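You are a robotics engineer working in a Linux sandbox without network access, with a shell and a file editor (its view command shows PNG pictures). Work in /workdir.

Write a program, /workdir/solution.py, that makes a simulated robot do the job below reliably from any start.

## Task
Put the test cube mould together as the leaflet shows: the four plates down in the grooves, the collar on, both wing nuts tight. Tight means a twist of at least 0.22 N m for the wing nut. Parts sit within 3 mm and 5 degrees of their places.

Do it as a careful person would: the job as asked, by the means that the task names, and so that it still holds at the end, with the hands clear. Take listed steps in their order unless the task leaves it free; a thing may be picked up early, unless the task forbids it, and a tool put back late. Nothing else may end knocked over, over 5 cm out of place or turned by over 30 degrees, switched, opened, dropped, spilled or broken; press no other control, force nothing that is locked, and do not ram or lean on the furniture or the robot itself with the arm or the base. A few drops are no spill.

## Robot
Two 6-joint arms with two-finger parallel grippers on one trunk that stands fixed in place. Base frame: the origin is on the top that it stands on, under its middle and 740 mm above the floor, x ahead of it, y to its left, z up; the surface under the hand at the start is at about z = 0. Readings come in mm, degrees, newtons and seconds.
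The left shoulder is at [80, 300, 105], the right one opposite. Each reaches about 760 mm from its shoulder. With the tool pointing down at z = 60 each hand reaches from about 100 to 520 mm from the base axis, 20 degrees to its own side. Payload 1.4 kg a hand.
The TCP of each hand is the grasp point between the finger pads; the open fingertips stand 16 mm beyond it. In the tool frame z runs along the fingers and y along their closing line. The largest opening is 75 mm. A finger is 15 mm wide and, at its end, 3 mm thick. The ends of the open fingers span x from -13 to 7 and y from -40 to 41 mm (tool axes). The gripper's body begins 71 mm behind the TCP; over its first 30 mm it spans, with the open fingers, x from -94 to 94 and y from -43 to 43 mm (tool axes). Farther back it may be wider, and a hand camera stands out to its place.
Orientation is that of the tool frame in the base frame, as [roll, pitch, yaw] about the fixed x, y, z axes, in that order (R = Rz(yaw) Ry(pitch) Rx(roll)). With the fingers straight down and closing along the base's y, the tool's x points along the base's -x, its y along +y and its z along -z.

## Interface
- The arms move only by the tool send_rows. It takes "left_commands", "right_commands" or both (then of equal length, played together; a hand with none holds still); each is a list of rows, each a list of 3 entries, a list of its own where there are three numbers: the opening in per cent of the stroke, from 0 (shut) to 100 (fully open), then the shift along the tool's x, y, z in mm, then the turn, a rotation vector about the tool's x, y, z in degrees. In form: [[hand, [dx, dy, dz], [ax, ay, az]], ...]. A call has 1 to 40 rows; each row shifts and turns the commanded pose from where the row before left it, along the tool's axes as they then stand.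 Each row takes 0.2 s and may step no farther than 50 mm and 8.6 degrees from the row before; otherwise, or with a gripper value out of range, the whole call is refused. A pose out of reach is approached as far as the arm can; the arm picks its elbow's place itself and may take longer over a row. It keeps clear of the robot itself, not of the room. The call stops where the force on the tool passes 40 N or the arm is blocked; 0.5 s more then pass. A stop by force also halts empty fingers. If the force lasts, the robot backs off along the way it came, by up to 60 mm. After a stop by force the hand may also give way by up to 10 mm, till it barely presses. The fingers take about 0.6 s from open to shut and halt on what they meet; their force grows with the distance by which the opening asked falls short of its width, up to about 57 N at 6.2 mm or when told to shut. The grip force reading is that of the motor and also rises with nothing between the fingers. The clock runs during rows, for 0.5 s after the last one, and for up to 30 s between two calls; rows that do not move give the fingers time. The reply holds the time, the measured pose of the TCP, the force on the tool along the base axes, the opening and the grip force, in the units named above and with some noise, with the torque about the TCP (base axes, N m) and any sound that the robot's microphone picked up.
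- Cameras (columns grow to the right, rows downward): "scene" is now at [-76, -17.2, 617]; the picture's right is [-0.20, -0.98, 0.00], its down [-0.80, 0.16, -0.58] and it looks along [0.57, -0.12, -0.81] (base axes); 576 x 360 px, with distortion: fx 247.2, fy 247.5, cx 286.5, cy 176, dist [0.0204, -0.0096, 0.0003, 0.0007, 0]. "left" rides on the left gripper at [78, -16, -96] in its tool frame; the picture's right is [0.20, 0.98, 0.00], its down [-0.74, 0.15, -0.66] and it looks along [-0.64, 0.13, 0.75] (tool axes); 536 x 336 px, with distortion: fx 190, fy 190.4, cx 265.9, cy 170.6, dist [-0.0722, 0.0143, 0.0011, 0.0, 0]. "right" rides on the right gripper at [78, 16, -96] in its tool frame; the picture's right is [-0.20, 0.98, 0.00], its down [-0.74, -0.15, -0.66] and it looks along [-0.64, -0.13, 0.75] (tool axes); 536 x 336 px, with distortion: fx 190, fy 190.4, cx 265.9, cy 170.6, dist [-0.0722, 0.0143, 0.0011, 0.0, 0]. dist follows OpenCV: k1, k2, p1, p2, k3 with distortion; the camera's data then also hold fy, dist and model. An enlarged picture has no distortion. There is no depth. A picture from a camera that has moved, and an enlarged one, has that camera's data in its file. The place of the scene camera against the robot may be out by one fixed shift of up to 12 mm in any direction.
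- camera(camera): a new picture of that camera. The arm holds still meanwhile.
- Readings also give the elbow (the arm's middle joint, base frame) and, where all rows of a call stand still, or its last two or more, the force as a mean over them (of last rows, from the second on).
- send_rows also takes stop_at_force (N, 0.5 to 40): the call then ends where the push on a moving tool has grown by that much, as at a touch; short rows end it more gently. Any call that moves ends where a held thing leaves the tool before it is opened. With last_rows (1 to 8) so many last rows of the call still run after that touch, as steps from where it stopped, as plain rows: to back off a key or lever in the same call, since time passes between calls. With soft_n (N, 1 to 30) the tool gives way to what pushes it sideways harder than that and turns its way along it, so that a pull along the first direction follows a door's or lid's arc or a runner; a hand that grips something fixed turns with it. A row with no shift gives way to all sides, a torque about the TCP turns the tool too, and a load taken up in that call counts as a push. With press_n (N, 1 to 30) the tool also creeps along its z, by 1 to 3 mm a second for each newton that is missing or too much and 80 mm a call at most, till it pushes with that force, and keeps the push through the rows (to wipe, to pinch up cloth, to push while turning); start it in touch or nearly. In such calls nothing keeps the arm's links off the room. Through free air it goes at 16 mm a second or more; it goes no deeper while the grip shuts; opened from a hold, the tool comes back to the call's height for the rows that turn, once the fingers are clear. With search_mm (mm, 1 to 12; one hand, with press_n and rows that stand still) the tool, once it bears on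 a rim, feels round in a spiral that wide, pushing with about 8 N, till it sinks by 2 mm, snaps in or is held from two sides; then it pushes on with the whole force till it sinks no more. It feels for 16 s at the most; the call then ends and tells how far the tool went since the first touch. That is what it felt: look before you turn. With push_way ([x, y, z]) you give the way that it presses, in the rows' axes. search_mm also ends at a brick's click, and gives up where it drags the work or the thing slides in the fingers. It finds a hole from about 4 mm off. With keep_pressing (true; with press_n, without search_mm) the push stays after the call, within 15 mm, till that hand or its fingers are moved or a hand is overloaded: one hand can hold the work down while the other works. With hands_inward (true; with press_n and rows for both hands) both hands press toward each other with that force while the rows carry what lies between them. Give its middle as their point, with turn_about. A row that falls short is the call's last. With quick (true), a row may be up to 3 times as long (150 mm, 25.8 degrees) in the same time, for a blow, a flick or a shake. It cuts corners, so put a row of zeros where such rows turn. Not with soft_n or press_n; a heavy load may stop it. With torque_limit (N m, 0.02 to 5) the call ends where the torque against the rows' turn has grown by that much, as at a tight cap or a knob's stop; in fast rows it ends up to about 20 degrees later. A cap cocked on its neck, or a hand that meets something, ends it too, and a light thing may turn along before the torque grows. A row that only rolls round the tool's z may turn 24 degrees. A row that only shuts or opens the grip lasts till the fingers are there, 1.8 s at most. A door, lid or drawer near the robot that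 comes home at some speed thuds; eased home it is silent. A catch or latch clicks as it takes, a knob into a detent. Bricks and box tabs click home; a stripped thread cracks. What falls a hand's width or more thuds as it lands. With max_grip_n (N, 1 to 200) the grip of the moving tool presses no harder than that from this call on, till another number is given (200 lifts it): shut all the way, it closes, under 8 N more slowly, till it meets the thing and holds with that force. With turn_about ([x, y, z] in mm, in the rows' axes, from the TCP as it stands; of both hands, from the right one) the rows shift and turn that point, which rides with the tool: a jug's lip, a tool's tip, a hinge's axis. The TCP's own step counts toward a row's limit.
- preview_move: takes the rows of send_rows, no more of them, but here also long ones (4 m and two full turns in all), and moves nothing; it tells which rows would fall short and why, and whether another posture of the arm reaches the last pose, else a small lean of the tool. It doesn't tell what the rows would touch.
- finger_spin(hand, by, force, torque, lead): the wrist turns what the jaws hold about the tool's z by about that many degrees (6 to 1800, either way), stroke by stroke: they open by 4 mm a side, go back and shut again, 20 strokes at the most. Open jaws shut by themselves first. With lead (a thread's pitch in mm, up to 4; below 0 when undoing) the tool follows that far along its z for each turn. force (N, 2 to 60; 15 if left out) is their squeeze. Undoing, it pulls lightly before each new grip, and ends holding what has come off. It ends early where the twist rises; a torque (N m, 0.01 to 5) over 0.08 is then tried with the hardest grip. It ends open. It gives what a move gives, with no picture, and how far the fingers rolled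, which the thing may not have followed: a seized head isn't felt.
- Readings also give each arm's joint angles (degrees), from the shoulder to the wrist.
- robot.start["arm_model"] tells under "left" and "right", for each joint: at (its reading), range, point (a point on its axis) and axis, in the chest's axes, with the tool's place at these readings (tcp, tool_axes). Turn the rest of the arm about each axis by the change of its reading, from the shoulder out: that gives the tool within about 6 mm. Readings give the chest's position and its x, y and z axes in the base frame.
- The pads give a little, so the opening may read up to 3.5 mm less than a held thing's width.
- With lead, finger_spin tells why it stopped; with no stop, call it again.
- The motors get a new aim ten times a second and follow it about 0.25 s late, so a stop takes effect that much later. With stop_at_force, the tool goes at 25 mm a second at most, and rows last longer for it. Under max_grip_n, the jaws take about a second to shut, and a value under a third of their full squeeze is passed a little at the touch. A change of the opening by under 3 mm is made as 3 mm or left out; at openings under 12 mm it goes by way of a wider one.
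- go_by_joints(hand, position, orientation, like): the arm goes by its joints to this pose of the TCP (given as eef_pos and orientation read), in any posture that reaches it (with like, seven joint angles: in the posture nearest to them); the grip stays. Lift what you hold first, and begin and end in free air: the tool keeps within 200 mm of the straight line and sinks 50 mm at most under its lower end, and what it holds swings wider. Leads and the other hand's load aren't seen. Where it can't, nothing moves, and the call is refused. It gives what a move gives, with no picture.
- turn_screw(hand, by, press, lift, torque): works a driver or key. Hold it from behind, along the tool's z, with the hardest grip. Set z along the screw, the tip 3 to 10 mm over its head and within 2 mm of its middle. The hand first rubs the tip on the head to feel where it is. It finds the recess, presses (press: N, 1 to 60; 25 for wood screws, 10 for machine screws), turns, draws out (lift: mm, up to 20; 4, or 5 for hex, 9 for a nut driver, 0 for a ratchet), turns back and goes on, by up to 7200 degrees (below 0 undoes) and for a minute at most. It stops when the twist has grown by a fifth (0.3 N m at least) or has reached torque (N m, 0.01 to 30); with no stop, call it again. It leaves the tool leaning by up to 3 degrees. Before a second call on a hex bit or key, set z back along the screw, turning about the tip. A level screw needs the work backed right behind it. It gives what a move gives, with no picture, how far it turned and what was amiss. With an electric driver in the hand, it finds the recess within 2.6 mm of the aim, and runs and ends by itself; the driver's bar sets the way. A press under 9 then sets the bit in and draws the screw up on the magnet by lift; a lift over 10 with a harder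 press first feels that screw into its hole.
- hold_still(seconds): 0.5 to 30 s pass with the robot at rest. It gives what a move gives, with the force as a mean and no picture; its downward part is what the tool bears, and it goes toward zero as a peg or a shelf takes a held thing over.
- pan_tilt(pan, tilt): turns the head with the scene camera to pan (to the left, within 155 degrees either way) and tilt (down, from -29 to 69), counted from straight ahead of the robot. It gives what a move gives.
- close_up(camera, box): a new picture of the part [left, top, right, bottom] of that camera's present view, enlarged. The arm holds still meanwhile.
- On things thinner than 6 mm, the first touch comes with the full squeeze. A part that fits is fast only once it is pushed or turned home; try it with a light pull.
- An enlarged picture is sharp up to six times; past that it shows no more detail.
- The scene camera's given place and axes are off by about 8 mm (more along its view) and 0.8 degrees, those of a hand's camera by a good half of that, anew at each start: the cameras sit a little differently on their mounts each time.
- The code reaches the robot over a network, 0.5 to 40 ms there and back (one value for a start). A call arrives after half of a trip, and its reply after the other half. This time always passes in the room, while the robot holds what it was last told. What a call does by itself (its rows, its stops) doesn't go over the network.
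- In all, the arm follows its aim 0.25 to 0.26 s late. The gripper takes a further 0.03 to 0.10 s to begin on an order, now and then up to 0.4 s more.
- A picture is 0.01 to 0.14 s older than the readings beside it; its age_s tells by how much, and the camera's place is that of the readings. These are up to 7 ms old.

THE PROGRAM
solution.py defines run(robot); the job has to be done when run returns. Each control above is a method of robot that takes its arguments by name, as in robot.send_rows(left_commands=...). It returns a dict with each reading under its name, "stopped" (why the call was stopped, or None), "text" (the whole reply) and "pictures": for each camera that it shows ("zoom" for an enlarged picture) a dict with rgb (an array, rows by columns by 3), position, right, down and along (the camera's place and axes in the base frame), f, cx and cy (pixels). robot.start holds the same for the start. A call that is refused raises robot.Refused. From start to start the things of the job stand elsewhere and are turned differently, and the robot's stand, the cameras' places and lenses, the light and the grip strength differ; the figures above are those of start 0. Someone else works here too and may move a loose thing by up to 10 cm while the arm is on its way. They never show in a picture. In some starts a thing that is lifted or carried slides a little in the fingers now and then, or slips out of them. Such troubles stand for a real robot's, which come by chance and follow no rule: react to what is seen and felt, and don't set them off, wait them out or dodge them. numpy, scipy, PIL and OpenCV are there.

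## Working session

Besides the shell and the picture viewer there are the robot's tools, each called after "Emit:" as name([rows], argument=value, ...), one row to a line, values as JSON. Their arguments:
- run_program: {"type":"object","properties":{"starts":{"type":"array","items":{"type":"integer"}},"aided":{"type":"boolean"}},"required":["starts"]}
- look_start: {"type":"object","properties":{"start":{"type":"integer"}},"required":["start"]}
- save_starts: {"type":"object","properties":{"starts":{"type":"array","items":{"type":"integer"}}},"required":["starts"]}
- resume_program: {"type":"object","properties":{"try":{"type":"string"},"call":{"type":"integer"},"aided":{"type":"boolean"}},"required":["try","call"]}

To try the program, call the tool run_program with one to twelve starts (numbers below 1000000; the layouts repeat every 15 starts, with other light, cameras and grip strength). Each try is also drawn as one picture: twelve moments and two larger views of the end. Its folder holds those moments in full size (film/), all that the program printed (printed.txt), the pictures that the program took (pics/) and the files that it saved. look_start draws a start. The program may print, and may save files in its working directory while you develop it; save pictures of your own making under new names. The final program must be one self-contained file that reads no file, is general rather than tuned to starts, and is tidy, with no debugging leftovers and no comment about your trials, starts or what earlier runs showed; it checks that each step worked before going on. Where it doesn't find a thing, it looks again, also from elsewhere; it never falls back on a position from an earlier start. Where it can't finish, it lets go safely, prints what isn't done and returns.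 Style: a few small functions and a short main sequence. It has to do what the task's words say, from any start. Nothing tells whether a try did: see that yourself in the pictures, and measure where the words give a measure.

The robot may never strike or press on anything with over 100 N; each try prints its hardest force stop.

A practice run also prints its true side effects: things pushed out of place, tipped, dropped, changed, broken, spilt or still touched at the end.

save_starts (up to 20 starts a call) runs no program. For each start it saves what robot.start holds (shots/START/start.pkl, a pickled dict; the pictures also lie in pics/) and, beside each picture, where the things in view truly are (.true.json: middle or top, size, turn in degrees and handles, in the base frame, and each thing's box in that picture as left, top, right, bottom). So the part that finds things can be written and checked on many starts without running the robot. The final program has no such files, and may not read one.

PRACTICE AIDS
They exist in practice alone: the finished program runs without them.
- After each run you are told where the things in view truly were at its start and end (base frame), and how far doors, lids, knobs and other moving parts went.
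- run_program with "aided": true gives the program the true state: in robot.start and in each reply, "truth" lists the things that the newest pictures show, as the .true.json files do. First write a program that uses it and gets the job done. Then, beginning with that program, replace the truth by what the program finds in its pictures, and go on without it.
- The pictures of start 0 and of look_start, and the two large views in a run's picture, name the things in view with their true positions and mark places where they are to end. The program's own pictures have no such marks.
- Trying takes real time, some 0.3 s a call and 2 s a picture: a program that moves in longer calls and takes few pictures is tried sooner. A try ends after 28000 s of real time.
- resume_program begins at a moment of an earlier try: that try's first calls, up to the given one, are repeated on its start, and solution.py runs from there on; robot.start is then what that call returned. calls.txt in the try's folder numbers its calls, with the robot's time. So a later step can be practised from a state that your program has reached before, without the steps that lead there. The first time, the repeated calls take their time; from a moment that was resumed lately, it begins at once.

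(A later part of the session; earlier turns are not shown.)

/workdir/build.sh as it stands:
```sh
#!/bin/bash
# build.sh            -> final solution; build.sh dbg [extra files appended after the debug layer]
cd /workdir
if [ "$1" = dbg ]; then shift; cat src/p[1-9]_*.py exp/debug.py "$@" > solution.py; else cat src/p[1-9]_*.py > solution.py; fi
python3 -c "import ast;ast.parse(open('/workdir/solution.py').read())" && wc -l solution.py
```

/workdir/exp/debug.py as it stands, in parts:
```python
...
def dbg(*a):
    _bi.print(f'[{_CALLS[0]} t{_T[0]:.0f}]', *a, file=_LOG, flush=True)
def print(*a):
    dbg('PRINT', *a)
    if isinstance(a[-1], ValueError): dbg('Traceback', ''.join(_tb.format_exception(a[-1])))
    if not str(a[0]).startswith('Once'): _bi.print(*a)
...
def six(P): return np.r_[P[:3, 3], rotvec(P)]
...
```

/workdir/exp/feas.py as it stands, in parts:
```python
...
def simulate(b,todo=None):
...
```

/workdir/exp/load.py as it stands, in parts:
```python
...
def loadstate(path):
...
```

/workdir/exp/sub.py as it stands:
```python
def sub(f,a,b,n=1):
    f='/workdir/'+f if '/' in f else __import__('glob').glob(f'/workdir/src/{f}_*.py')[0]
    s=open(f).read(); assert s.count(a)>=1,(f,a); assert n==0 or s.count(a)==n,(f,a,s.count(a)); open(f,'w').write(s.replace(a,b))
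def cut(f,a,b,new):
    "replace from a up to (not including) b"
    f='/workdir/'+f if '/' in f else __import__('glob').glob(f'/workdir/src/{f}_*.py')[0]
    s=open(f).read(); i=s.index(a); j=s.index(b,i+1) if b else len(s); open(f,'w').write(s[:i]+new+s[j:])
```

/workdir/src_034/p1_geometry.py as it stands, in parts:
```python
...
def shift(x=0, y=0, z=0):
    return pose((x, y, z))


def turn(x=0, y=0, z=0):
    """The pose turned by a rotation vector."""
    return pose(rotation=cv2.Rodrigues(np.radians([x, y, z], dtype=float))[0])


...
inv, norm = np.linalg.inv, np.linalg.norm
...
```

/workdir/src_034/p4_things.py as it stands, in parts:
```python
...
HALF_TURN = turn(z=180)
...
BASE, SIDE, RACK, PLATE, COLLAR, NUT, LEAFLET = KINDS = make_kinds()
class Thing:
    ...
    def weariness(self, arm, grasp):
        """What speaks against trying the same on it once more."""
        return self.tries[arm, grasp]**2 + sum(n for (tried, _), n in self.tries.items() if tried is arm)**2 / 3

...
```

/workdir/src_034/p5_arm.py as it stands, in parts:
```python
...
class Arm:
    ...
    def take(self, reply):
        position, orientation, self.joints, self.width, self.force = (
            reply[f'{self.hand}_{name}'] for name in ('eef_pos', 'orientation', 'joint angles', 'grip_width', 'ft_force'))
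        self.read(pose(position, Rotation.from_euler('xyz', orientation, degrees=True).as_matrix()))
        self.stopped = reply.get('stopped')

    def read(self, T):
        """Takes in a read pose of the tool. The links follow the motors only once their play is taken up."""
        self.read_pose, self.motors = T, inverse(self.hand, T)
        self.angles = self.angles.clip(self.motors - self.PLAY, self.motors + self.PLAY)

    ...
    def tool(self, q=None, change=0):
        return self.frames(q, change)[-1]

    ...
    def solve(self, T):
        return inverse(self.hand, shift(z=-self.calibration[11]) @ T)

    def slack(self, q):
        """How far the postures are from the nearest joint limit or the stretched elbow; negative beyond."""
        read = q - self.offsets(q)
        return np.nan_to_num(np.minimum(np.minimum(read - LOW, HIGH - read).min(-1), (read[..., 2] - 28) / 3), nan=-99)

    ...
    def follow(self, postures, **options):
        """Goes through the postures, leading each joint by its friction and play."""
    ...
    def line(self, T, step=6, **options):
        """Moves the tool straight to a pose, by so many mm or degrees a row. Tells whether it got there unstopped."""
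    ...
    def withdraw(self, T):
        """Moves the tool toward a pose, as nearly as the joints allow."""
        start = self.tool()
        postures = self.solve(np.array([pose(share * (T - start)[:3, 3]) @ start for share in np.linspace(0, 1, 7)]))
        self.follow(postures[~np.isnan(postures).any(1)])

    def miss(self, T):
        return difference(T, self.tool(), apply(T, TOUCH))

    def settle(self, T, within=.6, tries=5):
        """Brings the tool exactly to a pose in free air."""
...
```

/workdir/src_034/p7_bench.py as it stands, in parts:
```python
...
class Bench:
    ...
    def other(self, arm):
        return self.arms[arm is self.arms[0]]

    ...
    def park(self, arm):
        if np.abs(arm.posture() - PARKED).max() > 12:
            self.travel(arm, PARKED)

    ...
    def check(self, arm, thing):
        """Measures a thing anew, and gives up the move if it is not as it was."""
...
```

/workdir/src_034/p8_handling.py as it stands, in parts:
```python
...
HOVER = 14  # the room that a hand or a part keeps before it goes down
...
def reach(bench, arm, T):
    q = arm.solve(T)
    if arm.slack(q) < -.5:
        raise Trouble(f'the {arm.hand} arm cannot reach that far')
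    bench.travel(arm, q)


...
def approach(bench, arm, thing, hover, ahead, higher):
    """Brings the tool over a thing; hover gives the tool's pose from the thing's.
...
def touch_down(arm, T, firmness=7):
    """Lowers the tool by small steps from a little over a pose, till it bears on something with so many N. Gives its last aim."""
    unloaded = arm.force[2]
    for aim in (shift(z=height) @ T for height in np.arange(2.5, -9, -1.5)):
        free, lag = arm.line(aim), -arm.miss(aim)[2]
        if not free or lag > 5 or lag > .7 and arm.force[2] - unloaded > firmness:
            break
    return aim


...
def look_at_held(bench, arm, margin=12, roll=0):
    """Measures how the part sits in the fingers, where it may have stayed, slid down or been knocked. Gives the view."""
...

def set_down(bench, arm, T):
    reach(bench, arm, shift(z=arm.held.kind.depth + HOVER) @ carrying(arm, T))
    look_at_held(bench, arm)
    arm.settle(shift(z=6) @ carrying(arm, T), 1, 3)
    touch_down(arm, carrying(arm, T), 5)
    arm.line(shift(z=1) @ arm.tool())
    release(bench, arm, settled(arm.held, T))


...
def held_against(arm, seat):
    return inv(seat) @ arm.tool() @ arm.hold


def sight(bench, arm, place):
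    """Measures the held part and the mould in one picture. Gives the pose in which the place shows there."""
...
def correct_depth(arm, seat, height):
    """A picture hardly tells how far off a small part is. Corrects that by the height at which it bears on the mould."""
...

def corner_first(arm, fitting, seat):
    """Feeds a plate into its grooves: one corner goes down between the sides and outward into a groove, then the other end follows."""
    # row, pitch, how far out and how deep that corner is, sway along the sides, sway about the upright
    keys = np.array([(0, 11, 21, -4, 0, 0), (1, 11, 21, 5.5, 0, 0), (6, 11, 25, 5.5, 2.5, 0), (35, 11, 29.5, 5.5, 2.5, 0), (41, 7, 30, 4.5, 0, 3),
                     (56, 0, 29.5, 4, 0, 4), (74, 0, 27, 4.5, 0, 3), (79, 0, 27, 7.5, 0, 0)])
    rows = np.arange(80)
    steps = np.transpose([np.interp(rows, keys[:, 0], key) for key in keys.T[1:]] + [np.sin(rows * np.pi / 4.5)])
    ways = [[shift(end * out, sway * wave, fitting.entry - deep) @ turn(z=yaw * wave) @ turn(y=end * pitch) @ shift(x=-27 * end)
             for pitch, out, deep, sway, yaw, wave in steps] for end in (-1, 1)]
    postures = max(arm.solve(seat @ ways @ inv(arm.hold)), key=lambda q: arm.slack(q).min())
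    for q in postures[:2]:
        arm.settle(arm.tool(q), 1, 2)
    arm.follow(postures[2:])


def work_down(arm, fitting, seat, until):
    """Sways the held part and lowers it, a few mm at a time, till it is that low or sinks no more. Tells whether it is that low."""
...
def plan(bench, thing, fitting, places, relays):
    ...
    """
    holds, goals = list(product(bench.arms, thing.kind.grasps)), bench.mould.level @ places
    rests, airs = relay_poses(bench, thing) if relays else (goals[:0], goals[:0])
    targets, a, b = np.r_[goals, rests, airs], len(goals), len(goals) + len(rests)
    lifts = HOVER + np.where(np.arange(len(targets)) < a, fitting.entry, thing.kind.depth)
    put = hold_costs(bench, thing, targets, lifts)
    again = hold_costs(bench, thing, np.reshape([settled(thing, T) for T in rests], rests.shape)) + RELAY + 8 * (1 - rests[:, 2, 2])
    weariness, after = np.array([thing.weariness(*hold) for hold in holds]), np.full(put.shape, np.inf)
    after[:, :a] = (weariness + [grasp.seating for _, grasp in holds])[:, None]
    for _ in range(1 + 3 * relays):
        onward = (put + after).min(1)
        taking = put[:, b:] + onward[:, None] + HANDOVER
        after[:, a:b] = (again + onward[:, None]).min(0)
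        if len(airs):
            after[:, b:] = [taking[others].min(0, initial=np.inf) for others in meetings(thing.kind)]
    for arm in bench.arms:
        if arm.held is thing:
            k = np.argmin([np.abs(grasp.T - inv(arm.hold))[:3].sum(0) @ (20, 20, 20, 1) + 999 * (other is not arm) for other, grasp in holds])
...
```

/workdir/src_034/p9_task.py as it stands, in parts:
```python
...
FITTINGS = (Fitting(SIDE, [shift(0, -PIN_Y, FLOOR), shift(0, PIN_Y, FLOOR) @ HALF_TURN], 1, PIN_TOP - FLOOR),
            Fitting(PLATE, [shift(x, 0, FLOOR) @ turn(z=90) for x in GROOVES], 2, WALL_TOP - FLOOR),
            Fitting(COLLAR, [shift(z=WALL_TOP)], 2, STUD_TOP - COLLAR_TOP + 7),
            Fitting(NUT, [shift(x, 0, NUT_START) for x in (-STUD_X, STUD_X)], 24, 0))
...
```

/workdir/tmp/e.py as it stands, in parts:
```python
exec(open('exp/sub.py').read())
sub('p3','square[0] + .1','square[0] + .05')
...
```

```bash
cd /workdir && python3 - <<'EOF'
exec(open('exp/sub.py').read())
sub('p8', """        free, lag = arm.line(aim), -arm.miss(aim)[2]
        if not free or lag > 5 or lag > .7 and arm.force[2] - unloaded > firmness:
""", """        free, lag = arm.line(aim), -arm.miss(aim)[2]
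        if not free or lag > 5 or arm.force[2] - unloaded > firmness + 6 * (lag < .7):
""")
sub('p8', """def set_down(bench, arm, T):
    reach(""", """def set_down(bench, arm, T):
    bench.park(bench.other(arm))
    reach(""")
sub('p8', """def corner_first(arm, fitting, seat):
""", """def leading_end(grasp):
    \"\"\"The end of a plate toward which the fingers point. Under load the arm gives way to that side, so that end should go in first.\"\"\"
    return np.sign(grasp.T[0, 2] - .1 * grasp.T[0, 0])


def seating_costs(arm, grasp, fitting, goals):
    \"\"\"How hard it is to get a part into each of these places with this hold; a plate has to be tipped toward its leading end.\"\"\"
    tipped = goals @ shift(z=fitting.entry + 8) @ turn(y=11 * leading_end(grasp)) @ grasp.T
    return grasp.seating + (fitting.kind is PLATE) * (arm.slack(arm.solve(tipped)) < 2) * (2 + 14 * abs(grasp.T[0, 2]))


def corner_first(arm, fitting, seat):
""")
sub('p8', """for pitch, out, deep, sway, yaw, wave in steps] for end in (-1, 1)]
    postures = max(arm.solve(seat @ ways @ inv(arm.hold)), key=lambda q: arm.slack(q).min())
""", """for pitch, out, deep, sway, yaw, wave in steps] for end in leading_end(arm.grasp) * np.array((1, -1))]
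    postures = max(arm.solve(seat @ ways @ inv(arm.hold)), key=lambda q: min(arm.slack(q).min(), 0))
""")
sub('p8', """    after[:, :a] = (weariness + [grasp.seating for _, grasp in holds])[:, None]
""", """    after[:, :a] = weariness[:, None] + [seating_costs(arm, grasp, fitting, goals) for arm, grasp in holds]
""")
EOF
sed -n 36,80p src/p4_things.py; cat exp/feasn.py; cat exp/feas.py
```

```text
LEANS = (0, -13, 13, -26, 26, -39)
WING_LEANS = np.r_[-143:144:13, -84.5, -71.5, 71.5, 84.5]
WING_TIPS, HUB = shift(z=17) @ turn(z=90), shift(z=9)


def side_grasps():
    """By its faces from the top, and for one that has fallen over, across its height."""
    across = [shift(x, 0, 25) @ turn(x=roll) @ shift(z=1.5) for x in (-22, 22) for roll in (-90, 90)]
    return grasps(shift(z=29), LEANS, 9, 22, 0, True) + [g for T in across for g in grasps(T, (0, -21, 21), 50, 14, 1, offset=shallow)]


def plate_grasps():
    """By its faces from the top, and for one that has fallen, by its faces or edges from all round."""
    found, middle = grasps(shift(z=37), LEANS, 6, 18, 0, True, between_sides), shift(z=25)
    for angle in (-90, 90, 180):
        found += grasps(middle @ turn(y=angle) @ shift(z=13), (0, -26, 26), 6, 16, 1)
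    for width, T in ((55, middle @ turn(z=90)), (50, middle @ turn(x=90) @ turn(y=90))):
        for angle in (0, 180):
            found += grasps(T @ turn(y=angle) @ shift(z=15), (0, -26, 26), width, 11, 2)
            found += grasps(T @ turn(y=angle + 90) @ shift(z=2), (0, -21, 21, -42, 42), width, 11, 1, offset=shallow)
    return found


class Kind:
    """What the parts of one sort have in common.

    count is how many have to be found, depth how far the fingers reach down them, wobble how far
    from level they may seem to rest, rests the poses in which they may be set down, and twin
    the turn about their middle after which they look much the same.
    """

    def __init__(self, name, count, colour, shape, pattern, holds=(), depth=0, wobble=.2, rests=(np.eye(4),), twin=HALF_TURN):
        self.name, self.count, self.colour, self.shape, self.pattern = name, count, colour, shape, pattern
        self.grasps, self.depth, self.wobble, self.rests = holds, depth, wobble, np.array(rests)
        self.length, self.twin = np.ptp(shape.corners[:, 0]), pose(shape.middle) @ twin @ pose(-shape.middle)


def slope(xs, zs):
    return grid(xs, [0], zs) @ np.array([(1, 0, 0), (0, 1, 0), (0, 150 / 265, 1)]) - (0, 96, 0)


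def make_kinds():
    base, side, collar, nut = base_shape(), side_shape(), collar_shape(), nut_shape()
    along, across, page = np.linspace(-90, 90, 25), np.linspace(-24, 24, 7), (15, 90, 170, 250)
    return (
exec(open('exp/feas.py').read().split("if __name__")[0])
for s in sys.argv[1:]:
    t0=time.time(); b=loadstate(f'{s}/states/*_nut2.pkl')
    print(s,' '.join(simulate(b,[(FITTINGS[3],list(FITTINGS[3].seats))])),f'{time.time()-t0:.0f}s',flush=True)
exec(open('exp/load.py').read())
def upgrade(b):
    b.__dict__.setdefault('built',[('metal',POSTS,np.eye(4))])
    for t in b.all(RACK): t.shape=RACK_BODY
    return b
def simulate(b,todo=None):
    "ideal execution of the planner's moves"
    out=[]
    for fitting,seats in todo or [(f,list(f.seats)) for f in FITTINGS]:
        for step in range(24):
            if not seats: break
            cost,move,*a=next_move(b,fitting,seats)
            if move is pick:
                arm,t,g=a; t.tries[arm,g]+=1; b.drop(t); arm.held,arm.grasp,arm.hold=t,g,inv(g.T)
                tl=t.level@g.T
                out.append(f'{t.kind.name}:{arm.hand[0]}g{t.kind.grasps.index(g)}({(np.r_[WING_LEANS,WING_LEANS,LEANS,LEANS][t.kind.grasps.index(g)] if t.kind is NUT else 0):.0f})/{np.degrees(np.arccos(-tl[2,2].clip(-1,1))):.0f}°[{cost:.0f}]')
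            elif move is insert:
                arm,_,place=a; t=arm.held; arm.held=None; k=int(np.argmin([norm(s[:3,3]-place[:3,3]) for s in seats]))
                if fitting.kind is NUT: t.place=seats.pop(k); t.T=b.mould.T@place; b.things.append(t)
                else: b.build_in(t,seats.pop(k))
                out.append(f'in[{cost:.0f}]')
            elif move is set_down:
                arm,T=a; t=arm.held; arm.held=None; t.T=settled(t,T); b.things.append(t); out.append(f'DOWN{np.degrees(np.arccos(T[2,2].clip(-1,1))):.0f}')
            elif move is hand_over:
                arm,T,g=a; o=b.other(arm); o.held,o.grasp,o.hold=arm.held,g,inv(g.T); arm.held=None; out.append(f'HANDOVER{fmt(T)}')
            elif move is shove:
                t,onward=a
                try: arm,start,mv=best_shove(b,t,onward)
                except Trouble: return out+['FAIL no shove']
                out.append(f'SHOVE {t.kind.name} {arm.hand[0]} {mv[:2].round()} tilt {np.degrees(np.arccos(-start[2,2])):.0f}')
                t.T=pose(.7*mv)@t.T
            else: return out+['FAIL '+move.__name__]
    return out
if __name__=='__main__' and len(sys.argv)>1:
  for s in sys.argv[1:]:
    t0=time.time(); b=upgrade(loadstate(f'025_start{s}/states/*_side2.pkl' if '/' not in s else s))
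    print(s,' '.join(simulate(b)),f'{time.time()-t0:.0f}s',flush=True)
```

```bash
cd /workdir && cat > exp/feasp.py <<'EOF'
exec(open('exp/feas.py').read().split("if __name__")[0])
for s in sys.argv[1:]:
    t0=time.time(); b=loadstate(f'{s}/states/*_plate4.pkl')
    print(s,' '.join(simulate(b,[(FITTINGS[1],list(FITTINGS[1].seats))])),f'{time.time()-t0:.0f}s',flush=True)
EOF
(python3 - 034_start{90,91,77,78,79,95} 032_start{66,67} < exp/feasp.py > tmp/f1.txt 2>&1 &  python3 - 032_start{83,57} 034_start{114,85,71,88,104} < exp/feasp.py > tmp/f2.txt 2>&1; wait); cat tmp/f1.txt tmp/f2.txt | sed 's/plate://g; s/(0)//g'
```

```text
034_start90 rg5/39°[3] in[1] rg0/0°[9] in[9] rg1/13°[9] in[7] rg1/13°[10] in[6] 12s
034_start91 lg0/0°[0] in[1] lg6/0°[0] in[1] lg7/13°[1] in[2] lg11/39°[2] in[2] 11s
034_start77 lg6/0°[0] in[1] rg1/13°[1] in[2] rg1/13°[1] in[2] rg0/0°[4] in[3] 13s
034_start78 rg6/0°[0] in[1] lg9/26°[1] in[1] rg7/13°[1] in[2] lg11/39°[1] in[1] 12s
034_start79 rg6/0°[0] in[1] rg6/0°[2] in[1] rg8/13°[2] in[3] rg8/13°[4] in[4] 12s
034_start95 lg0/0°[0] in[1] lg6/0°[0] in[1] lg7/13°[1] in[2] lg7/13°[1] in[2] 13s
032_start66 rg7/13°[0] in[1] rg7/13°[0] in[1] rg9/26°[1] in[2] rg11/39°[2] in[1] 11s
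032_start67 rg3/26°[2] in[1] rg0/0°[6] in[5] rg0/0°[9] in[6] rg4/26°[11] DOWN0 rg11/39°[2] in[2] 21s
032_start83 lg1/13°[0] in[1] lg1/13°[0] in[1] lg1/13°[1] in[2] lg5/39°[1] in[1] 10s
032_start57 rg6/0°[0] in[1] rg6/0°[0] in[1] rg8/13°[3] in[3] rg8/13°[6] in[4] 12s
034_start114 rg0/0°[0] in[1] rg0/0°[1] in[1] rg1/13°[1] in[2] rg2/13°[3] in[3] 11s
034_start85 lg0/0°[0] in[1] lg0/0°[0] in[1] lg5/39°[1] in[1] lg1/13°[1] in[2] 11s
034_start71 lg7/13°[0] in[1] lg11/39°[1] in[1] rg11/39°[1] in[2] rg7/13°[8] in[6] 12s
034_start88 rg7/13°[1] in[2] rg6/0°[4] in[1] rg6/0°[4] in[1] rg8/13°[7] in[5] 13s
034_start104 rg1/13°[0] in[2] rg1/13°[0] in[1] rg0/0°[2] in[1] rg0/0°[2] in[3] 13s
```

```bash
cd /workdir && awk '{n=substr($1,2)+0} /^\[/{on=(n>=411 && n<=694)} on' runs/034_start71/dbg.txt | grep -E "SIGHT|^ \[|WORK" | sed -E 's/ ekf.*//; s/first=.*last/last/; s/  +/ /g' | cut -c1-130 | head -64;  awk '{n=substr($1,2)+0} /^\[/{on=(n>=675 && n<=694)} on' runs/034_start71/dbg.txt | grep -E "SIGHT|^ \[|WORK|swing" | cut -c1-150
```

```text
[419 t1090] SIGHT [-1.9 0.2 56.9 -0.3 -0.2 -0.1]
 [[-0.3 1.3 50.4 0.2 9.2 1.6 5. -3.4 -3.7]
 [-3.4 3.4 48.8 0.8 1.1 -0.1 0.5 -0.6 11.1]]
[425 t1120] WORK plate to 44 False z=[-1.2 -0.4] last=[-2.9 2.3 -0.4 0.5 0.8 -0.3]
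[426 t1120] SIGHT [-4.2 2. 51.2 0.3 1.1 -0.2]
[431 t1127] SIGHT [ 1.7 -0.1 54.5 -0.3 -1.3 0. ]
 [[-1.2 1.4 50.4 0. 9.2 1.8 4.4 -4.2 -3.7]
 [-2.2 1.4 48. 0.3 0.7 0.2 -1.5 0.8 11.7]]
[437 t1157] WORK plate to 44 False z=[-2. -1.4] last=[-3.6 3. -1.4 0.4 0.7 -0.1]
[438 t1157] SIGHT [-4.8 4. 50.3 0.2 1. -0.2]
[441 t1162] SIGHT [-1.6 1.1 57.9 -0.1 -0.6 0.2]
 [[ 0.9 -1.2 51.5 -0.4 8.8 1.5 4.1 -4. -3.1]
 [-1.2 1.8 47.9 0.7 0.8 0. -2. 1.3 11.9]]
[448 t1193] WORK plate to 44 False z=[-2.1 -2.5] last=[-1.5 2.2 -2.5 0.7 0.4 -0.2]
[449 t1193] SIGHT [-2.8 2.9 50. 0.8 0.9 0.1]
[455 t1201] SIGHT [ 0.4 0.6 55.7 0.3 -1.2 -0. ]
 [[ 3. -1.6 48.7 -0.6 8.7 1.3 4.8 -4.4 -2.4]
 [ 0.5 -0.7 47.6 -0.2 0.7 -0.3 0.6 0.1 13.8]]
[462 t1232] WORK plate to 44 False z=[-2.4 -2.2] last=[ 0.3 0. -2.2 -0.4 0.5 -0.5]
[463 t1232] SIGHT [-2.3 1.3 49.9 -0.5 0.9 -0.3]
[468 t1239] SIGHT [-1.3 0.9 56.9 0.2 -0.7 0.1]
 [[-1. 1.6 51.6 0.5 9.1 1.6 4.6 -3.8 -3.5]
 [-2.8 1.3 48.3 0.5 0.7 -0.1 -1.1 0.6 10.7]]
[475 t1270] WORK plate to 44 False z=[-1.7 -2. ] last=[-2.7 1. -2. 0.7 0.5 -0.3]
[476 t1270] SIGHT [-4.6 0.7 50.3 0.7 1.1 1.2]
[480 t1275] SIGHT [-0.7 0.8 56. 0.3 -0.9 -0. ]
 [[-0.2 1.6 50.2 0.1 8.9 1.8 5.3 -4. -4.3]
 [ 0.2 0.9 48.7 0.3 0.3 -0.1 0.7 -0.9 11.5]]
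[487 t1306] WORK plate to 44 False z=[-1.3 -0.6] last=[-0.3 2.5 -0.6 0.3 0.4 -0.2]
[488 t1306] SIGHT [-3.2 2.5 50.3 0.2 0.7 0.6]
[494 t1314] SIGHT [-0.2 -0.5 53.9 -0.1 -1.1 -0.2]
 [[-1.2 2. 50.3 0.2 9.1 2. 5.3 -3.3 -3.2]
 [-4. 4.9 47.3 0.8 1. -0.2 5.3 -4.4 5.9]]
[500 t1344] WORK plate to 44 False z=[-2.7 -1.9] last=[-4.7 3.8 -1.9 0.5 1.3 -0.2]
[501 t1344] SIGHT [-6.9 6.1 49.9 0.3 1.7 -0. ]
[506 t1351] SIGHT [-1.1 2. 56.4 0.4 -0.4 -0. ]
 [[ 1.3 -1.1 48.1 -0. 8.7 1.7 5.5 -3.7 -3.7]
 [-1. -2. 48.1 0.1 0.8 -0.1 1.1 -0.6 16.3]]
[513 t1382] WORK plate to 44 False z=[-1.9 -1.3] last=[-2. -0. -1.3 0.1 0.6 0.1]
[514 t1382] SIGHT [-4.5 -0.2 50. -0.1 0.9 -1.3]
[519 t1388] SIGHT [-0.1 0.9 55. 0.1 -0.8 0.3]
 [[ 0.5 -0.6 51.4 -0.2 8.8 1.6 4.9 -4.1 -4.6]
 [-4.3 1.7 48. 0.5 1.1 -0.2 5.7 -4.7 6.1]]
[525 t1418] WORK plate to 44 False z=[-2. -1.4] last=[-3.5 1.2 -1.4 0.5 0.7 -0.1]
[526 t1418] SIGHT [-7.4 1.9 50.2 0.3 1.2 0.5]
[537 t1433] SIGHT [ 0.6 -2. 55.5 -0.3 -0.8 -0. ]
 [[ 2.5 -0.5 50.4 -0.4 8.6 1.6 4.5 -4.5 -3.9]
 [-1.5 -0.7 48. 0.2 0.5 0. 4.1 -3.2 7.4]]
[544 t1464] WORK plate to 44 False z=[-2. -1.7] last=[-2.4 -0.4 -1.7 0.2 0.5 -0.3]
[545 t1464] SIGHT [-4. -0.1 50.2 -0.1 0.8 -0.3]
[549 t1470] SIGHT [-0.3 1. 57. 0.2 -0.6 -0.1]
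 [[ 1.6 -1.3 48.6 -0.2 8.9 1.5 5.4 -4.1 -4.1]
 [-1.3 -0.6 49. 0.1 0.7 -0.3 5.8 -6.1 7.1]]
[556 t1508] WORK plate to 44 False z=[-1. -2.1 -1. ] last=[-3.5 2.5 -1. 0.4 1.1 -0.2]
[557 t1508] SIGHT [-5.2 3.3 50. 0.2 1.3 -0.4]
[562 t1515] SIGHT [-0.9 0.1 55.2 -0. -0.5 0.2]
 [[ 0.5 0.1 51.6 0.4 9. 1.6 4.5 -4.2 -4.3]
 [-3.3 3.1 48.1 1.1 0.9 -0.2 -2.1 1.6 11.6]]
[567 t1543] WORK plate to 44 False z=[-1.9 -2.5] last=[-3.9 -0.2 -2.5 0.2 0.9 -0.2]
[568 t1543] SIGHT [-6.5 0.3 50.1 0.2 1.7 0.1]
[574 t1551] SIGHT [ 0.3 0.4 57.2 0.3 -0.9 0.1]
 [[-0.7 1.8 49.9 0.3 8.9 1.7 4.1 -3.6 -4.4]
 [-0.7 0.6 47.9 0.2 0.2 -0.1 6.3 -6.2 7.6]]
[581 t1582] WORK plate to 44 False z=[-2.1 -1.7] last=[-2.5 0.9 -1.7 0.4 0.7 -0.3]
[676 t1845] swing left n=2 to [ 38.5  19.3  77.1  83.6  90.1 -56.4] miss [-0.2 -0.1  0.5 -0.4  0.3 -0.4]
[678 t1848] swing left n=1 to [ 46.9  29.4  68.3  82.3  90.1 -48. ] miss [ 0.3  0.1 -0.5 -0.2 -0.5  0.1]
[684 t1853] SIGHT [ 1.1 -0.2 57.8 -0.2  0.1  0.3] ekf [ 0.1 -0.4 57.8 -0.1 -0.2  0.3]
 [[ 0.5  1.2 51.5  0.3 -9.4  1.1 -3.4 -4.1 -3.9]
 [ 0.2  0.5 40.3 -0.1 -0.1 -0.2 -1.5 -1.1 -1.3]]
[690 t1876] WORK plate to 44 True z=[-9.7] first=[ 0.2  0.5 -9.7 -0.1 -0.1 -0.2] last=[ 0.2  0.5 -9.7 -0.1 -0.1 -0.2]
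[691 t1879] WORK plate to 2 True z=[-49.5] first=[ -0.8   0.6 -49.5   0.4  -0.1   0.3] last=[ -0.8   0.6 -49.5   0.4  -0.1   0.3]
```

```bash
cd /workdir && cat exp/res.py; ls runs/034_start71/states | head -30; grep -n "^41[01]\b\|^ *41[01] " runs/034_start71/calls.txt | head; sed -n 405,415p runs/034_start71/calls.txt | cut -c1-100
```

```text
# resume cases, keyed on the robot's time: state file, kind lost, its place before, where it fell
CASES = {293: ('025_start5/states/0100_side1.pkl', 'side', (442, 669), (274, 288)),
         420: ('025_start11/states/0156_plate4.pkl', 'plate', (238, -120), (400, 0)),
         }
def _prepare(robot, bench):
    for a in bench.arms:
        a.take(robot.start); a.aim, a.in_step = a.read_pose, False; a.opening = a.width
    _, name, was, fell = _case(robot)
    if name:
        t = min((t for t in bench.things if t.kind.name == name), key=lambda t: norm(t.middle[:2] - was))
        t.T = shift(*(fell - t.middle[:2])) @ t.T; bench.lose(t); t.tries[None, None] = 0
def _case(robot): return CASES[min(CASES, key=lambda t: abs(t - robot.start['time']))]
RESUME = lambda robot: '/workdir/runs/' + _case(robot)[0]
0037_side2.pkl
0050_side2.pkl
0068_side1.pkl
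0068_side2.pkl
0081_side1.pkl
0101_plate4.pkl
0101_side1.pkl
0113_plate4.pkl
0133_plate3.pkl
0133_plate4.pkl
0146_plate3.pkl
0165_plate2.pkl
0165_plate3.pkl
0180_plate2.pkl
0303_plate2.pkl
0398_plate1.pkl
0398_plate2.pkl
0411_plate1.pkl
0528_plate1.pkl
0645_plate1.pkl
0658_plate1.pkl
0675_plate1.pkl
0694_collar1.pkl
0694_plate1.pkl
0715_collar1.pkl
0734_collar1.pkl
0734_nut2.pkl
0752_nut2.pkl
0767_nut2.pkl
0780_nut2.pkl
410:410 1074.2 s send_rows
411:411 1074.2 s close_up
405 1066.4 s send_rows
406 1068.3 s send_rows
407 1069.4 s send_rows
408 1070.5 s send_rows
409 1071.8 s send_rows
410 1074.2 s send_rows
411 1074.2 s close_up
412 1083.7 s send_rows
413 1083.7 s close_up
414 1086.8 s send_rows
415 1086.8 s close_up
```

```bash
cd /workdir && cat > tmp/t_corner.py <<'EOF'

RESUME = lambda robot: '/workdir/runs/034_start71/states/0411_plate1.pkl'
TIME_CAP = 9000
def _prepare(robot, bench):
    for a in bench.arms: a.take(robot.start)
def _cf(arm, fitting, seat, keys):
    keys = np.array(keys); rows = np.arange(80)
    steps = np.transpose([np.interp(rows, keys[:, 0], key) for key in keys.T[1:]] + [np.sin(rows * np.pi / 4.5)])
    end = -leading_end(arm.grasp)
    way = [shift(end * out, sway * wave, fitting.entry - deep) @ turn(z=yaw * wave) @ turn(y=end * pitch) @ shift(x=-27 * end) for pitch, out, deep, sway, yaw, wave in steps]
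    postures = arm.solve(seat @ way @ inv(arm.hold))
    for q in postures[:2]: arm.settle(arm.tool(q), 1, 2)
    tr = []
    for a, b in ((2, 40), (40, 58), (58, 80)):
        arm.follow(postures[a:b], rest=0 if b < 80 else 2); tr.append(np.r_[six(held_against(arm, seat)), np.array(_LAST[0].get(arm.hand + '_ft_force')) @ seat[:3, :3]])
    dbg('corner trace\n', np.array(tr))
def _keys(e, f=0, d=0):
    return [(0, 11, 21, -4, 0, 0), (1, 11, 21, 5.5, 0, 0), (6, 11, 25, 5.5, 2.5, 0), (35, 11, 29.5 + f, 5.5, 2.5, 0), (41, 7, 30 + e, 4.5 - d, 0, 3),
            (56, 0, 29.5 + e, 4 - d, 0, 4), (74, 0, 27 + e, 4.5 - d, 0, 3), (79, 0, 27 + e / 2, 7.5, 0, 0)]
VARIANTS = dict(B=_keys(2.5, 1.5), C=_keys(4, 3), D=_keys(2.5, 1.5, 1.5), A=_keys(0))
def next_move(bench, fitting, seats):
    arm = bench.arms[1]; place = seats[0] @ HALF_TURN
    mould, up = bench.mould, shift(z=fitting.entry + 7)
    approach(bench, arm, mould, lambda T: T @ place @ shift(z=fitting.entry + HOVER) @ inv(arm.hold), 70, 25)
    look_at_held(bench, arm)
    score = {k: [] for k in VARIANTS}
    for n in range(6):
        for name, keys in VARIANTS.items():
            arm.settle(mould.T @ place @ up @ inv(arm.hold), 1.2, 3)
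            seat = sight(bench, arm, place)
            _cf(arm, fitting, seat, keys)
            ok = held_against(arm, seat)[2, 3] < 44 or work_down(arm, fitting, seat, 44)
            score[name].append(int(ok)); dbg('VARIANT', name, ok)
            if not ok: correct_depth(arm, sight(bench, arm, place), fitting.entry)
            arm.withdraw(shift(z=fitting.entry + 8 - held_against(arm, seat)[2, 3]) @ arm.tool())
        bench.check(arm, mould)
    print(score); raise SystemError('end')
EOF
./build.sh dbg tmp/t_corner.py
```

```text
2445 solution.py
```

Emit:
resume_program(try="034_start71", call=411)

```text
start 71: the program ran to its end; ended at 1851 s after 292 calls; force stops 0; side effects: mould plate3 is still touched; picture: runs/035_start71/film.png
truly, at the start (base frame, mm): mould base middle [369.0, 36.0, 44.0], turned 173.0 degrees; grooved side middle [292.0, 466.0, 25.0], turned 158.0 degrees; grooved side middle [382.0, 251.0, 25.0], turned -167.0 degrees; cross plate middle [235.0, -124.0, 29.0], turned -90.0 degrees; cross plate middle [235.0, -168.0, 29.0], turned -90.0 degrees; cross plate middle [235.0, -212.0, 29.0], turned -90.0 degrees; cross plate middle [235.0, -256.0, 29.0], turned -90.0 degrees; filling collar middle [421.0, -219.0, 10.0], turned 10.0 degrees; wing nut middle [408.0, 346.0, 8.0], turned -86.0 degrees; wing nut middle [223.0, 360.0, 8.0], turned 106.0 degrees; leaflet middle [637.0, 126.0, 133.0], turned -88.0 degrees
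truly, at the end (base frame, mm): mould base middle [369.0, 36.0, 44.0], turned 173.0 degrees; grooved side middle [373.0, 65.0, 33.0], turned -6.0 degrees; grooved side middle [366.0, 7.0, 33.0], turned 173.0 degrees; cross plate middle [397.0, 33.0, 33.0], turned 174.0 degrees; cross plate middle [286.0, 46.0, 33.0], turned 174.0 degrees; cross plate middle [453.0, 26.0, 33.0], turned -7.0 degrees; cross plate middle [340.0, 37.0, 89.0], turned -7.0 degrees; filling collar middle [421.0, -219.0, 10.0], turned 10.0 degrees; wing nut middle [408.0, 346.0, 8.0], turned -86.0 degrees; wing nut middle [223.0, 360.0, 8.0], turned 106.0 degrees; leaflet middle [637.0, 126.0, 133.0], turned -88.0 degrees
{'B': [0, 1, 1, 1, 1, 1], 'C': [1, 1, 1, 1, 1, 0], 'D': [1, 1, 1, 1, 0, 1], 'A': [0, 0, 1, 1, 0, 1]}
SystemError: end
```

```bash
cd /workdir && grep -E "^ +\[|VARIANT" runs/035_start71/dbg.txt | sed -E 's/  +/ /g' | awk '{printf "%s%s", $0, (/VARIANT/ ? "\n" : " ")}' | cut -c1-220
```

```text
 [[ 3. -0.5 49.7 -0.2 9.3 1.5 4.3 -3.5 -2.8]  [ 1.4 1.4 49.3 0.5 1. 3.1 4.5 -4.3 0.7]  [ 0.6 -1.1 48.9 0.2 0.7 -0.2 1.2 0.6 11.4]] [426 t1120] VARIANT B False
 [[ 1.9 -0.8 49.8 -0.1 9.2 1.8 4.1 -3.2 -2.6]  [ 2.5 -0.5 47.4 -0.2 0.7 2. 4.6 -3.5 -3.2]  [ 2.7 -1. 42.4 -0.4 -0.3 0.1 -1.9 1.2 -0.1]] [437 t1148] VARIANT C True
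 [[ 2.8 -0.6 52.8 -0.4 9.1 1.4 1.6 -2.6 -2.3]  [ 2.9 0.1 50.2 -0.1 0.2 3. 5.3 -4.8 -4.5]  [ 2.2 -1.9 44.1 -0.4 -0.2 -0.3 7.1 -6.5 -3.7]] [450 t1186] VARIANT D True
 [[-0.4 2.6 49.9 0.5 9.3 1.6 4.2 -4.4 -3.1]  [-2.8 3.1 48.8 0.9 1.1 2.9 -3.6 4.1 7.9]  [-3.2 0.9 48.2 0.4 0.9 -0.3 -1.3 0.4 9.5]] [464 t1232] VARIANT A False
 [[ 1.9 -0.7 50.1 -0. 9.1 1.5 4.9 -3.4 -3.9]  [ 2. -0.7 47.8 0.3 0.6 2. 4.7 -3.5 -4.3]  [ 2.6 -0.6 40.2 -0. -0.2 -0.4 1.1 -1. -1.5]] [478 t1263] VARIANT B True
 [[ 2.6 -0.6 53.4 0.1 9.3 1.7 4.2 -4.5 -3.3]  [ 3. -1. 49.2 0.2 0.8 2.8 1. -0.6 -1.6]  [ 2.3 -1.4 45.3 -0.2 0.2 -0.3 0.4 0.9 -0.1]] [491 t1301] VARIANT C True
 [[ 2.3 -1.1 52.5 -0.4 8.9 1.6 5.3 -3.7 -4.3]  [ 2.9 -1.7 49.3 0.1 0.5 3.1 -3.9 2.8 3.3]  [ 1.8 -1.6 42.9 -0.2 0. -0.2 3.7 -4.2 -2.3]] [503 t1330] VARIANT D True
 [[-1. 0.1 51. 0. 9. 1.6 4.7 -4.3 -3. ]  [-2.8 0.1 49.3 0.4 0.9 3. 6.2 -3.6 0.4]  [-3.9 -0.1 47.9 0.2 1.1 -0.2 5.1 -4.1 11.9]] [515 t1366] VARIANT A False
 [[ 2. -1.4 48. -0.4 9. 1.9 2.8 -4.3 -2.3]  [ 2.3 -1.7 45.7 -0.1 0.4 2.1 3.3 -3. -3.6]  [ 2.6 -2.4 39.6 -0.7 -0.3 0.1 -1.7 1.3 0.8]] [529 t1397] VARIANT B True
 [[-0.2 0.8 50.7 -0.2 9.7 2.1 4.1 -4.3 -2.8]  [ 2.5 -0.8 47.9 0.2 0.8 2.6 6.2 -5.1 -2.3]  [ 2.2 -1.7 42.7 -0.1 -0.1 0.1 5.7 -4.6 -3.2]] [540 t1425] VARIANT C True
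 [[ 2.7 -0.4 49.5 -0.2 9.2 1.7 3.4 -3.5 -3.5]  [ 3. -1. 47.2 0.4 0.6 2. 1.8 -1.3 -0.4]  [ 2.4 -1.2 40.5 -0.2 -0.3 -0.1 -1. 0.7 -0.4]] [550 t1452] VARIANT D True
 [[ 2.2 -0.8 50.8 -0.7 8.6 1.5 5.1 -4.7 -3.3]  [ 2.4 -2. 47.6 -0.2 0.2 2.1 -2.9 3.6 2.2]  [ 2.4 -1.4 40.8 -0.7 -0.3 -0.1 -3.6 1.6 -0.5]] [561 t1481] VARIANT A True
 [[ 2.8 -0.7 49.6 0. 8.9 1.6 4.6 -4. -4. ]  [ 3.3 -0.5 45.6 0.3 0.2 1.9 6.4 -3.3 -2.6]  [ 3. -0.8 40.1 -0.2 -0.3 -0.1 7.4 -5. -3.4]] [572 t1508] VARIANT B True
 [[ 2.8 0. 49.8 -0.3 8.8 1.6 4.3 -3.8 -2.9]  [ 3.1 -0.8 46.6 -0. 0.5 2. 6. -3.9 -3.1]  [ 2.8 -1.1 41.7 -0.3 -0.5 -0.2 7.9 -5.2 -3.7]] [584 t1537] VARIANT C True
 [[ 2.5 -0.7 48.8 -0.2 8.9 1.5 4.9 -4.2 -3.1]  [ 3.1 -0.9 47.3 -0.1 0.4 1.9 5.7 -3.2 -2.5]  [ 2.7 -2. 38.7 -0.4 -0.4 -0.3 -1.6 2.1 1.5]] [596 t1566] VARIANT D True
 [[ 0.2 -0.1 48.8 -0.2 9. 1.3 4.7 -4. -2.5]  [ 2.5 -1.1 44.7 0.1 0. 2. -3.7 3.3 1.4]  [ 2.6 -1.1 39.4 -0.2 -0.5 -0.3 3.3 -2.1 -2.2]] [607 t1594] VARIANT A True
 [[ 2.4 -0.6 49.9 -0.4 9.3 1.6 4.9 -3.9 -3.1]  [ 3.3 -0.7 46.3 -0.2 0.4 2.1 5.6 -4.5 -3.1]  [ 2.9 -1.4 39.7 -0.5 -0. -0.2 0.5 -2.4 -0.8]] [617 t1621] VARIANT B True
 [[ 3. 0.4 51.3 -0.1 9.5 1.5 4.5 -4. -4. ]  [ 2.9 -0.3 47.2 0. 0.7 2. 5.4 -4. -2.7]  [ 3. -0.6 42.3 0.1 0.1 -0.1 -2.5 2.6 0.1]] [627 t1648] VARIANT C True
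 [[ 0.2 2.1 52.1 0.1 9.4 1.7 4.2 -3.6 -3.4]  [ 2.5 0.2 50.5 0.3 1. 2.7 5.3 -4.6 -1. ]  [ 0.8 0. 48.7 0. 1.1 -0.4 0.9 -0.1 18. ]] [637 t1682] VARIANT D False
 [[-0.9 0.1 48.6 -0.1 8.7 1.7 4.2 -3.5 -3.4]  [-1. -1. 49.2 0.3 0.6 3.1 1. 1.8 7.3]  [-0.8 -2. 47. -0.3 0.6 -0.3 5.5 -4.9 19.9]] [650 t1720] VARIANT A False
 [[ 2.5 -1. 48.5 -0.6 8.7 1.6 4.3 -4.6 -3.9]  [ 2.7 -1.4 46. -0.1 0.6 1.9 5.2 -3.9 -3. ]  [ 2.4 -2. 36.1 -0.5 -0.4 0. 3.2 -3.5 -1.5]] [664 t1751] VARIANT B True
 [[-0.2 2.4 51.8 0.3 9.2 2. 4.6 -4.3 -3.6]  [ 0.9 0.8 49.9 0.6 1.2 3.1 6.4 -4. -2.4]  [-0.6 1. 49.2 0.2 0.8 -0.3 7.4 -4.1 6.2]] [677 t1788] VARIANT C False
 [[ 2.2 -0.8 47.2 -0.6 8.6 1.7 3.9 -3.8 -3. ]  [ 3.3 -1.4 44.1 -0.4 0.1 2. 5. -3.4 -3.2]  [ 3.9 -1.6 31.4 -0.6 -0.8 -0.3 -3.8 2.6 0.8]] [689 t1818] VARIANT D True
 [[ 1.5 -1.8 48.6 -0.8 8.3 1.3 4.2 -4.6 -4.1]  [ 2.4 -1.1 45.7 -0.4 0.1 2. 5.4 -3.6 -3.9]  [ 2.8 -2.3 34.9 -0.7 -0.6 -0.3 -2.1 0.6 0.9]] [701 t1849] VARIANT A True
```

```bash
cd /workdir && python3 - <<'EOF'
exec(open('exp/sub.py').read())
cut('p8', "    # row, pitch, how far out", "    postures = max(arm.solve(seat @ ways", '''    # row, pitch, how far out that corner is (at the leading end, at the other), how deep, sway along the sides, sway about the upright
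    keys = np.array([(0, 11, 21, 21, -4, 0, 0), (1, 11, 21, 21, 5.5, 0, 0), (6, 11, 25, 25, 5.5, 2.5, 0), (35, 11, 29.5, 31, 5.5, 2.5, 0),
                     (41, 7, 30, 32.5, 4.5, 0, 3), (56, 0, 29.5, 32, 4, 0, 4), (74, 0, 27, 29.5, 4.5, 0, 3), (79, 0, 27, 28, 7.5, 0, 0)])
    rows = np.arange(80)
    steps = np.transpose([np.interp(rows, keys[:, 0], key) for key in keys.T[1:]] + [np.sin(rows * np.pi / 4.5)])
    ways = [[shift(end * out[k], sway * wave, fitting.entry - deep) @ turn(z=yaw * wave) @ turn(y=end * pitch) @ shift(x=-27 * end)
             for pitch, *out, deep, sway, yaw, wave in steps] for k, end in enumerate(leading_end(arm.grasp) * np.array((1, -1)))]
''')
EOF
sed -n '/^def leading_end/,/^def work_down/p' src/p8_handling.py; ./show.sh 034_start85 425 470 'line |settle|swing' | cut -c1-150 | tail -22;  ./show.sh 034_start85 665 682 'line |settle|swing' | cut -c1-150 | tail -12; ./show.sh 034_start114 325 365 'line |settle|swing' | cut -c1-150 | tail -22
```

```text
def leading_end(grasp):
    """The end of a plate toward which the fingers point. Under load the arm gives way to that side, so that end should go in first."""
    return np.sign(grasp.T[0, 2] - .1 * grasp.T[0, 0])


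def seating_costs(arm, grasp, fitting, goals):
    """How hard it is to get a part into each of these places with this hold; a plate has to be tipped toward its leading end."""
    tipped = goals @ shift(z=fitting.entry + 8) @ turn(y=11 * leading_end(grasp)) @ grasp.T
    return grasp.seating + (fitting.kind is PLATE) * (arm.slack(arm.solve(tipped)) < 2) * (2 + 14 * abs(grasp.T[0, 2]))


def corner_first(arm, fitting, seat):
    """Feeds a plate into its grooves: one corner goes down between the sides and outward into a groove, then the other end follows."""
    # row, pitch, how far out that corner is (at the leading end, at the other), how deep, sway along the sides, sway about the upright
    keys = np.array([(0, 11, 21, 21, -4, 0, 0), (1, 11, 21, 21, 5.5, 0, 0), (6, 11, 25, 25, 5.5, 2.5, 0), (35, 11, 29.5, 31, 5.5, 2.5, 0),
                     (41, 7, 30, 32.5, 4.5, 0, 3), (56, 0, 29.5, 32, 4, 0, 4), (74, 0, 27, 29.5, 4.5, 0, 3), (79, 0, 27, 28, 7.5, 0, 0)])
    rows = np.arange(80)
    steps = np.transpose([np.interp(rows, keys[:, 0], key) for key in keys.T[1:]] + [np.sin(rows * np.pi / 4.5)])
    ways = [[shift(end * out[k], sway * wave, fitting.entry - deep) @ turn(z=yaw * wave) @ turn(y=end * pitch) @ shift(x=-27 * end)
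             for pitch, *out, deep, sway, yaw, wave in steps] for k, end in enumerate(leading_end(arm.grasp) * np.array((1, -1)))]
    postures = max(arm.solve(seat @ ways @ inv(arm.hold)), key=lambda q: min(arm.slack(q).min(), 0))
    for q in postures[:2]:
        arm.settle(arm.tool(q), 1, 2)
    arm.follow(postures[2:])


def work_down(arm, fitting, seat, until):
[441 t1122] SIGHT [1.1 0.8 2.6 -0.8 -0.2 -0.8] ekf [-0.3 -0.3 2.4 -0.5 -0.6 -0.7]
[441 t1122] DEPTH [0.8 0.2 0.1 -0.8 -0.2 -0.8]
[441 t1122] RELEASE left (381.8,149.1,84.2|-0.2,0.6,-13.0) base(274.9,205.3,-0.2|-0.4,0.5,-28.0)
[442 t1124] grip left 52 -> 51.8 force 0.1
[444 t1127] fit#235 nut sc=0.66 su=2 (381.0,148.3,85.4|-0.2,0.6,-13.9) d=[-0.8 -0.9 1.2 0. -0. -1.]
[445 t1128] grip left 57 -> 56.6 force 0.1
[447 t1135] fit#236 mould sc=0.74 su=7 (274.1,204.2,-0.4|-0.3,0.5,-28.2) d=[-0.8 -1.2 -0.2 0.1 -0.1 -0.2]
[448 t1135] fit#237 nut sc=0.56 su=0 (381.8,149.3,84.3|-0.5,0.8,-13.7) d=[0.2 0.1 0.1 -0.2 0.3 0.2]
[448 t1135] NUT 120 gap 7.50 off [0.1 0.1 0.1 -0.2 0.2 0.2] 
[453 t1142] grip left 0 -> 37.8 force 57.3
[454 t1149] SCREW left (381.6,149.2,84.2|-0.2,0.6,-13.7) want 217.5 step 7.5 -> 216.9 False twist [0.02, 0.0, 0.05] -> [-0.09, 0.0, 0.06] dz 1.2 w 37.
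[455 t1150] grip left 57 -> 56.6 force 0.0
[457 t1154] grip left 57 -> 56.6 force 0.0
[460 t1163] fit#238 mould sc=0.71 su=12 (273.3,205.2,-0.4|-0.2,0.4,-28.0) d=[-1.6 -0.3 -0.2 0.1 -0.2 -0.1]
[461 t1163] fit#239 nut sc=0.19 su=9 (380.6,148.8,79.7|0.7,-0.4,140.6) d=[-0.8 -0.4 -3.8 -0. 0.2 11.3]
[462 t1163] fit#240 nut sc=0.23 su=2 (380.1,142.5,81.3|1.9,-0.3,126.3) d=[-1.1 -6.6 -2.2 -0.9 1.1 -3.]
[462 t1163] TROUBLE the nut is not where it was
[462 t1163] PRINT Once more: the nut is not where it was
[463 t1166] HUNT nut(381.4,149.3,83.5|0.5,-0.3,129.3)
[466 t1171] fit#241 mould sc=0.77 su=3 (274.9,205.1,1.0|0.0,0.3,-27.9) d=[0.1 -0.6 1.2 0.2 -0.3 0.1]
[467 t1171] traces left [789. -118.] [313. 23.] [255. 161.] [242. 283.] [199. 304.]
[470 t1176] fit#242 mould sc=0.72 su=6 (273.7,204.2,0.1|0.0,0.4,-28.3) d=[-1.1 -1.5 0.3 0.2 -0.3 -0.3]
[669 t1642] NUT 120 gap 0.65 off [-0.2 0. 0.9 -0.1 0.1 0.5] 
[672 t1647] grip left 0 -> 14.6 force 57.8
[673 t1652] SCREW left (381.2,148.6,77.3|-0.5,-0.5,-140.1) want 129.55670362191032 step 7.5 -> 129.2 False twist [0.07, 0.12, -0.05] -> [0.04, -0.11, 
[674 t1653] grip left 34 -> 33.6 force 0.0
[675 t1655] HOME nut
[675 t1655] PLAN 10.0 pick left nut(314.5,500.3,7.6|90.7,-0.6,-83.2) g15
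[676 t1662] grip left 52 -> 51.8 force 0.0
[679 t1674] fit#293 nut sc=0.01 su=0 (314.8,500.2,8.0|90.8,-0.6,-83.3) d=[0.3 -0.1 0.4 -0. -0.1 -0.]
[680 t1674] fit#294 nut sc=0.01 su=0 (314.7,499.9,7.9|90.9,-0.4,-84.3) d=[0.2 -0.2 0.2 0.2 -0.1 -1.]
[680 t1674] TROUBLE the nut is not where it was
[680 t1674] PRINT Once more: the nut is not where it was
[681 t1677] HUNT nut(314.5,500.3,7.6|90.7,-0.6,-83.2)
[328 t825] grip right 0 -> 37.8 force 52.1
[329 t830] SCREW right (378.4,-144.9,85.2|0.1,-0.0,-30.9) want 150.0 step 7.5 -> 149.6 False twist [0.05, -0.01, -0.03] -> [-0.03, -0.05, 0.04] dz -0.
[330 t832] grip right 57 -> 56.7 force 0.0
[332 t835] grip right 57 -> 56.7 force 0.0
[335 t844] fit#153 mould sc=0.70 su=5 (263.4,-172.8,0.1|0.3,-0.4,13.7) d=[1.4 0. 0.5 0.3 -0.2 0.]
[336 t844] fit#154 nut sc=0.20 su=6 (378.6,-144.8,86.0|-0.2,-0.3,-148.4) d=[0.1 0.3 1.2 -0. 0.3 32.]
[337 t844] fit#155 nut sc=0.30 su=3 (370.0,-147.1,83.0|-1.7,-0.2,-170.4) d=[-8.4 -2.3 -1.8 1.5 0.3 10.1]
[337 t844] TROUBLE the nut is not where it was
[337 t844] PRINT Once more: the nut is not where it was
[338 t848] HUNT nut(378.6,-145.1,84.8|-0.2,0.1,179.5)
[342 t857] traces right [692. 558.] [280. -113.] [375. -132.]
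[345 t864] fit#156 mould sc=0.76 su=17 (264.1,-169.8,-0.0|-0.3,-0.0,14.2) d=[2. 3.8 0.4 -0.4 -0. 0.5]
[355 t896] fit#157 mould sc=0.74 su=10 (265.4,-176.9,7.0|-0.6,-0.2,14.7) d=[2.7 -3.5 7.4 -0.6 -0.3 1.]
[356 t896] VERDICT#158 at [374.9 -132.5 12.] merit 0.55 score 0.61 (379.2,-146.5,83.8|-12.6,41.0,171.3) mid [371.4 -147.9 92.6]
[356 t896] hunt gives 
[356 t896] PLAN 3.4 pick right nut(379.2,-146.5,83.8|-12.6,41.0,171.3) g60
[360 t929] grip right 32 -> 31.8 force 0.2
[363 t939] fit#159 nut sc=0.72 su=2 (379.4,-142.2,84.4|-11.9,42.0,173.0) d=[0.1 4.3 0.4 -0.6 -0.9 1.2]
[365 t942] fit#160 nut sc=0.58 su=1 (379.3,-142.5,83.8|-11.6,42.2,173.2) d=[-0.1 0.1 -0.4 -0.2 -0.3 0.1]
```

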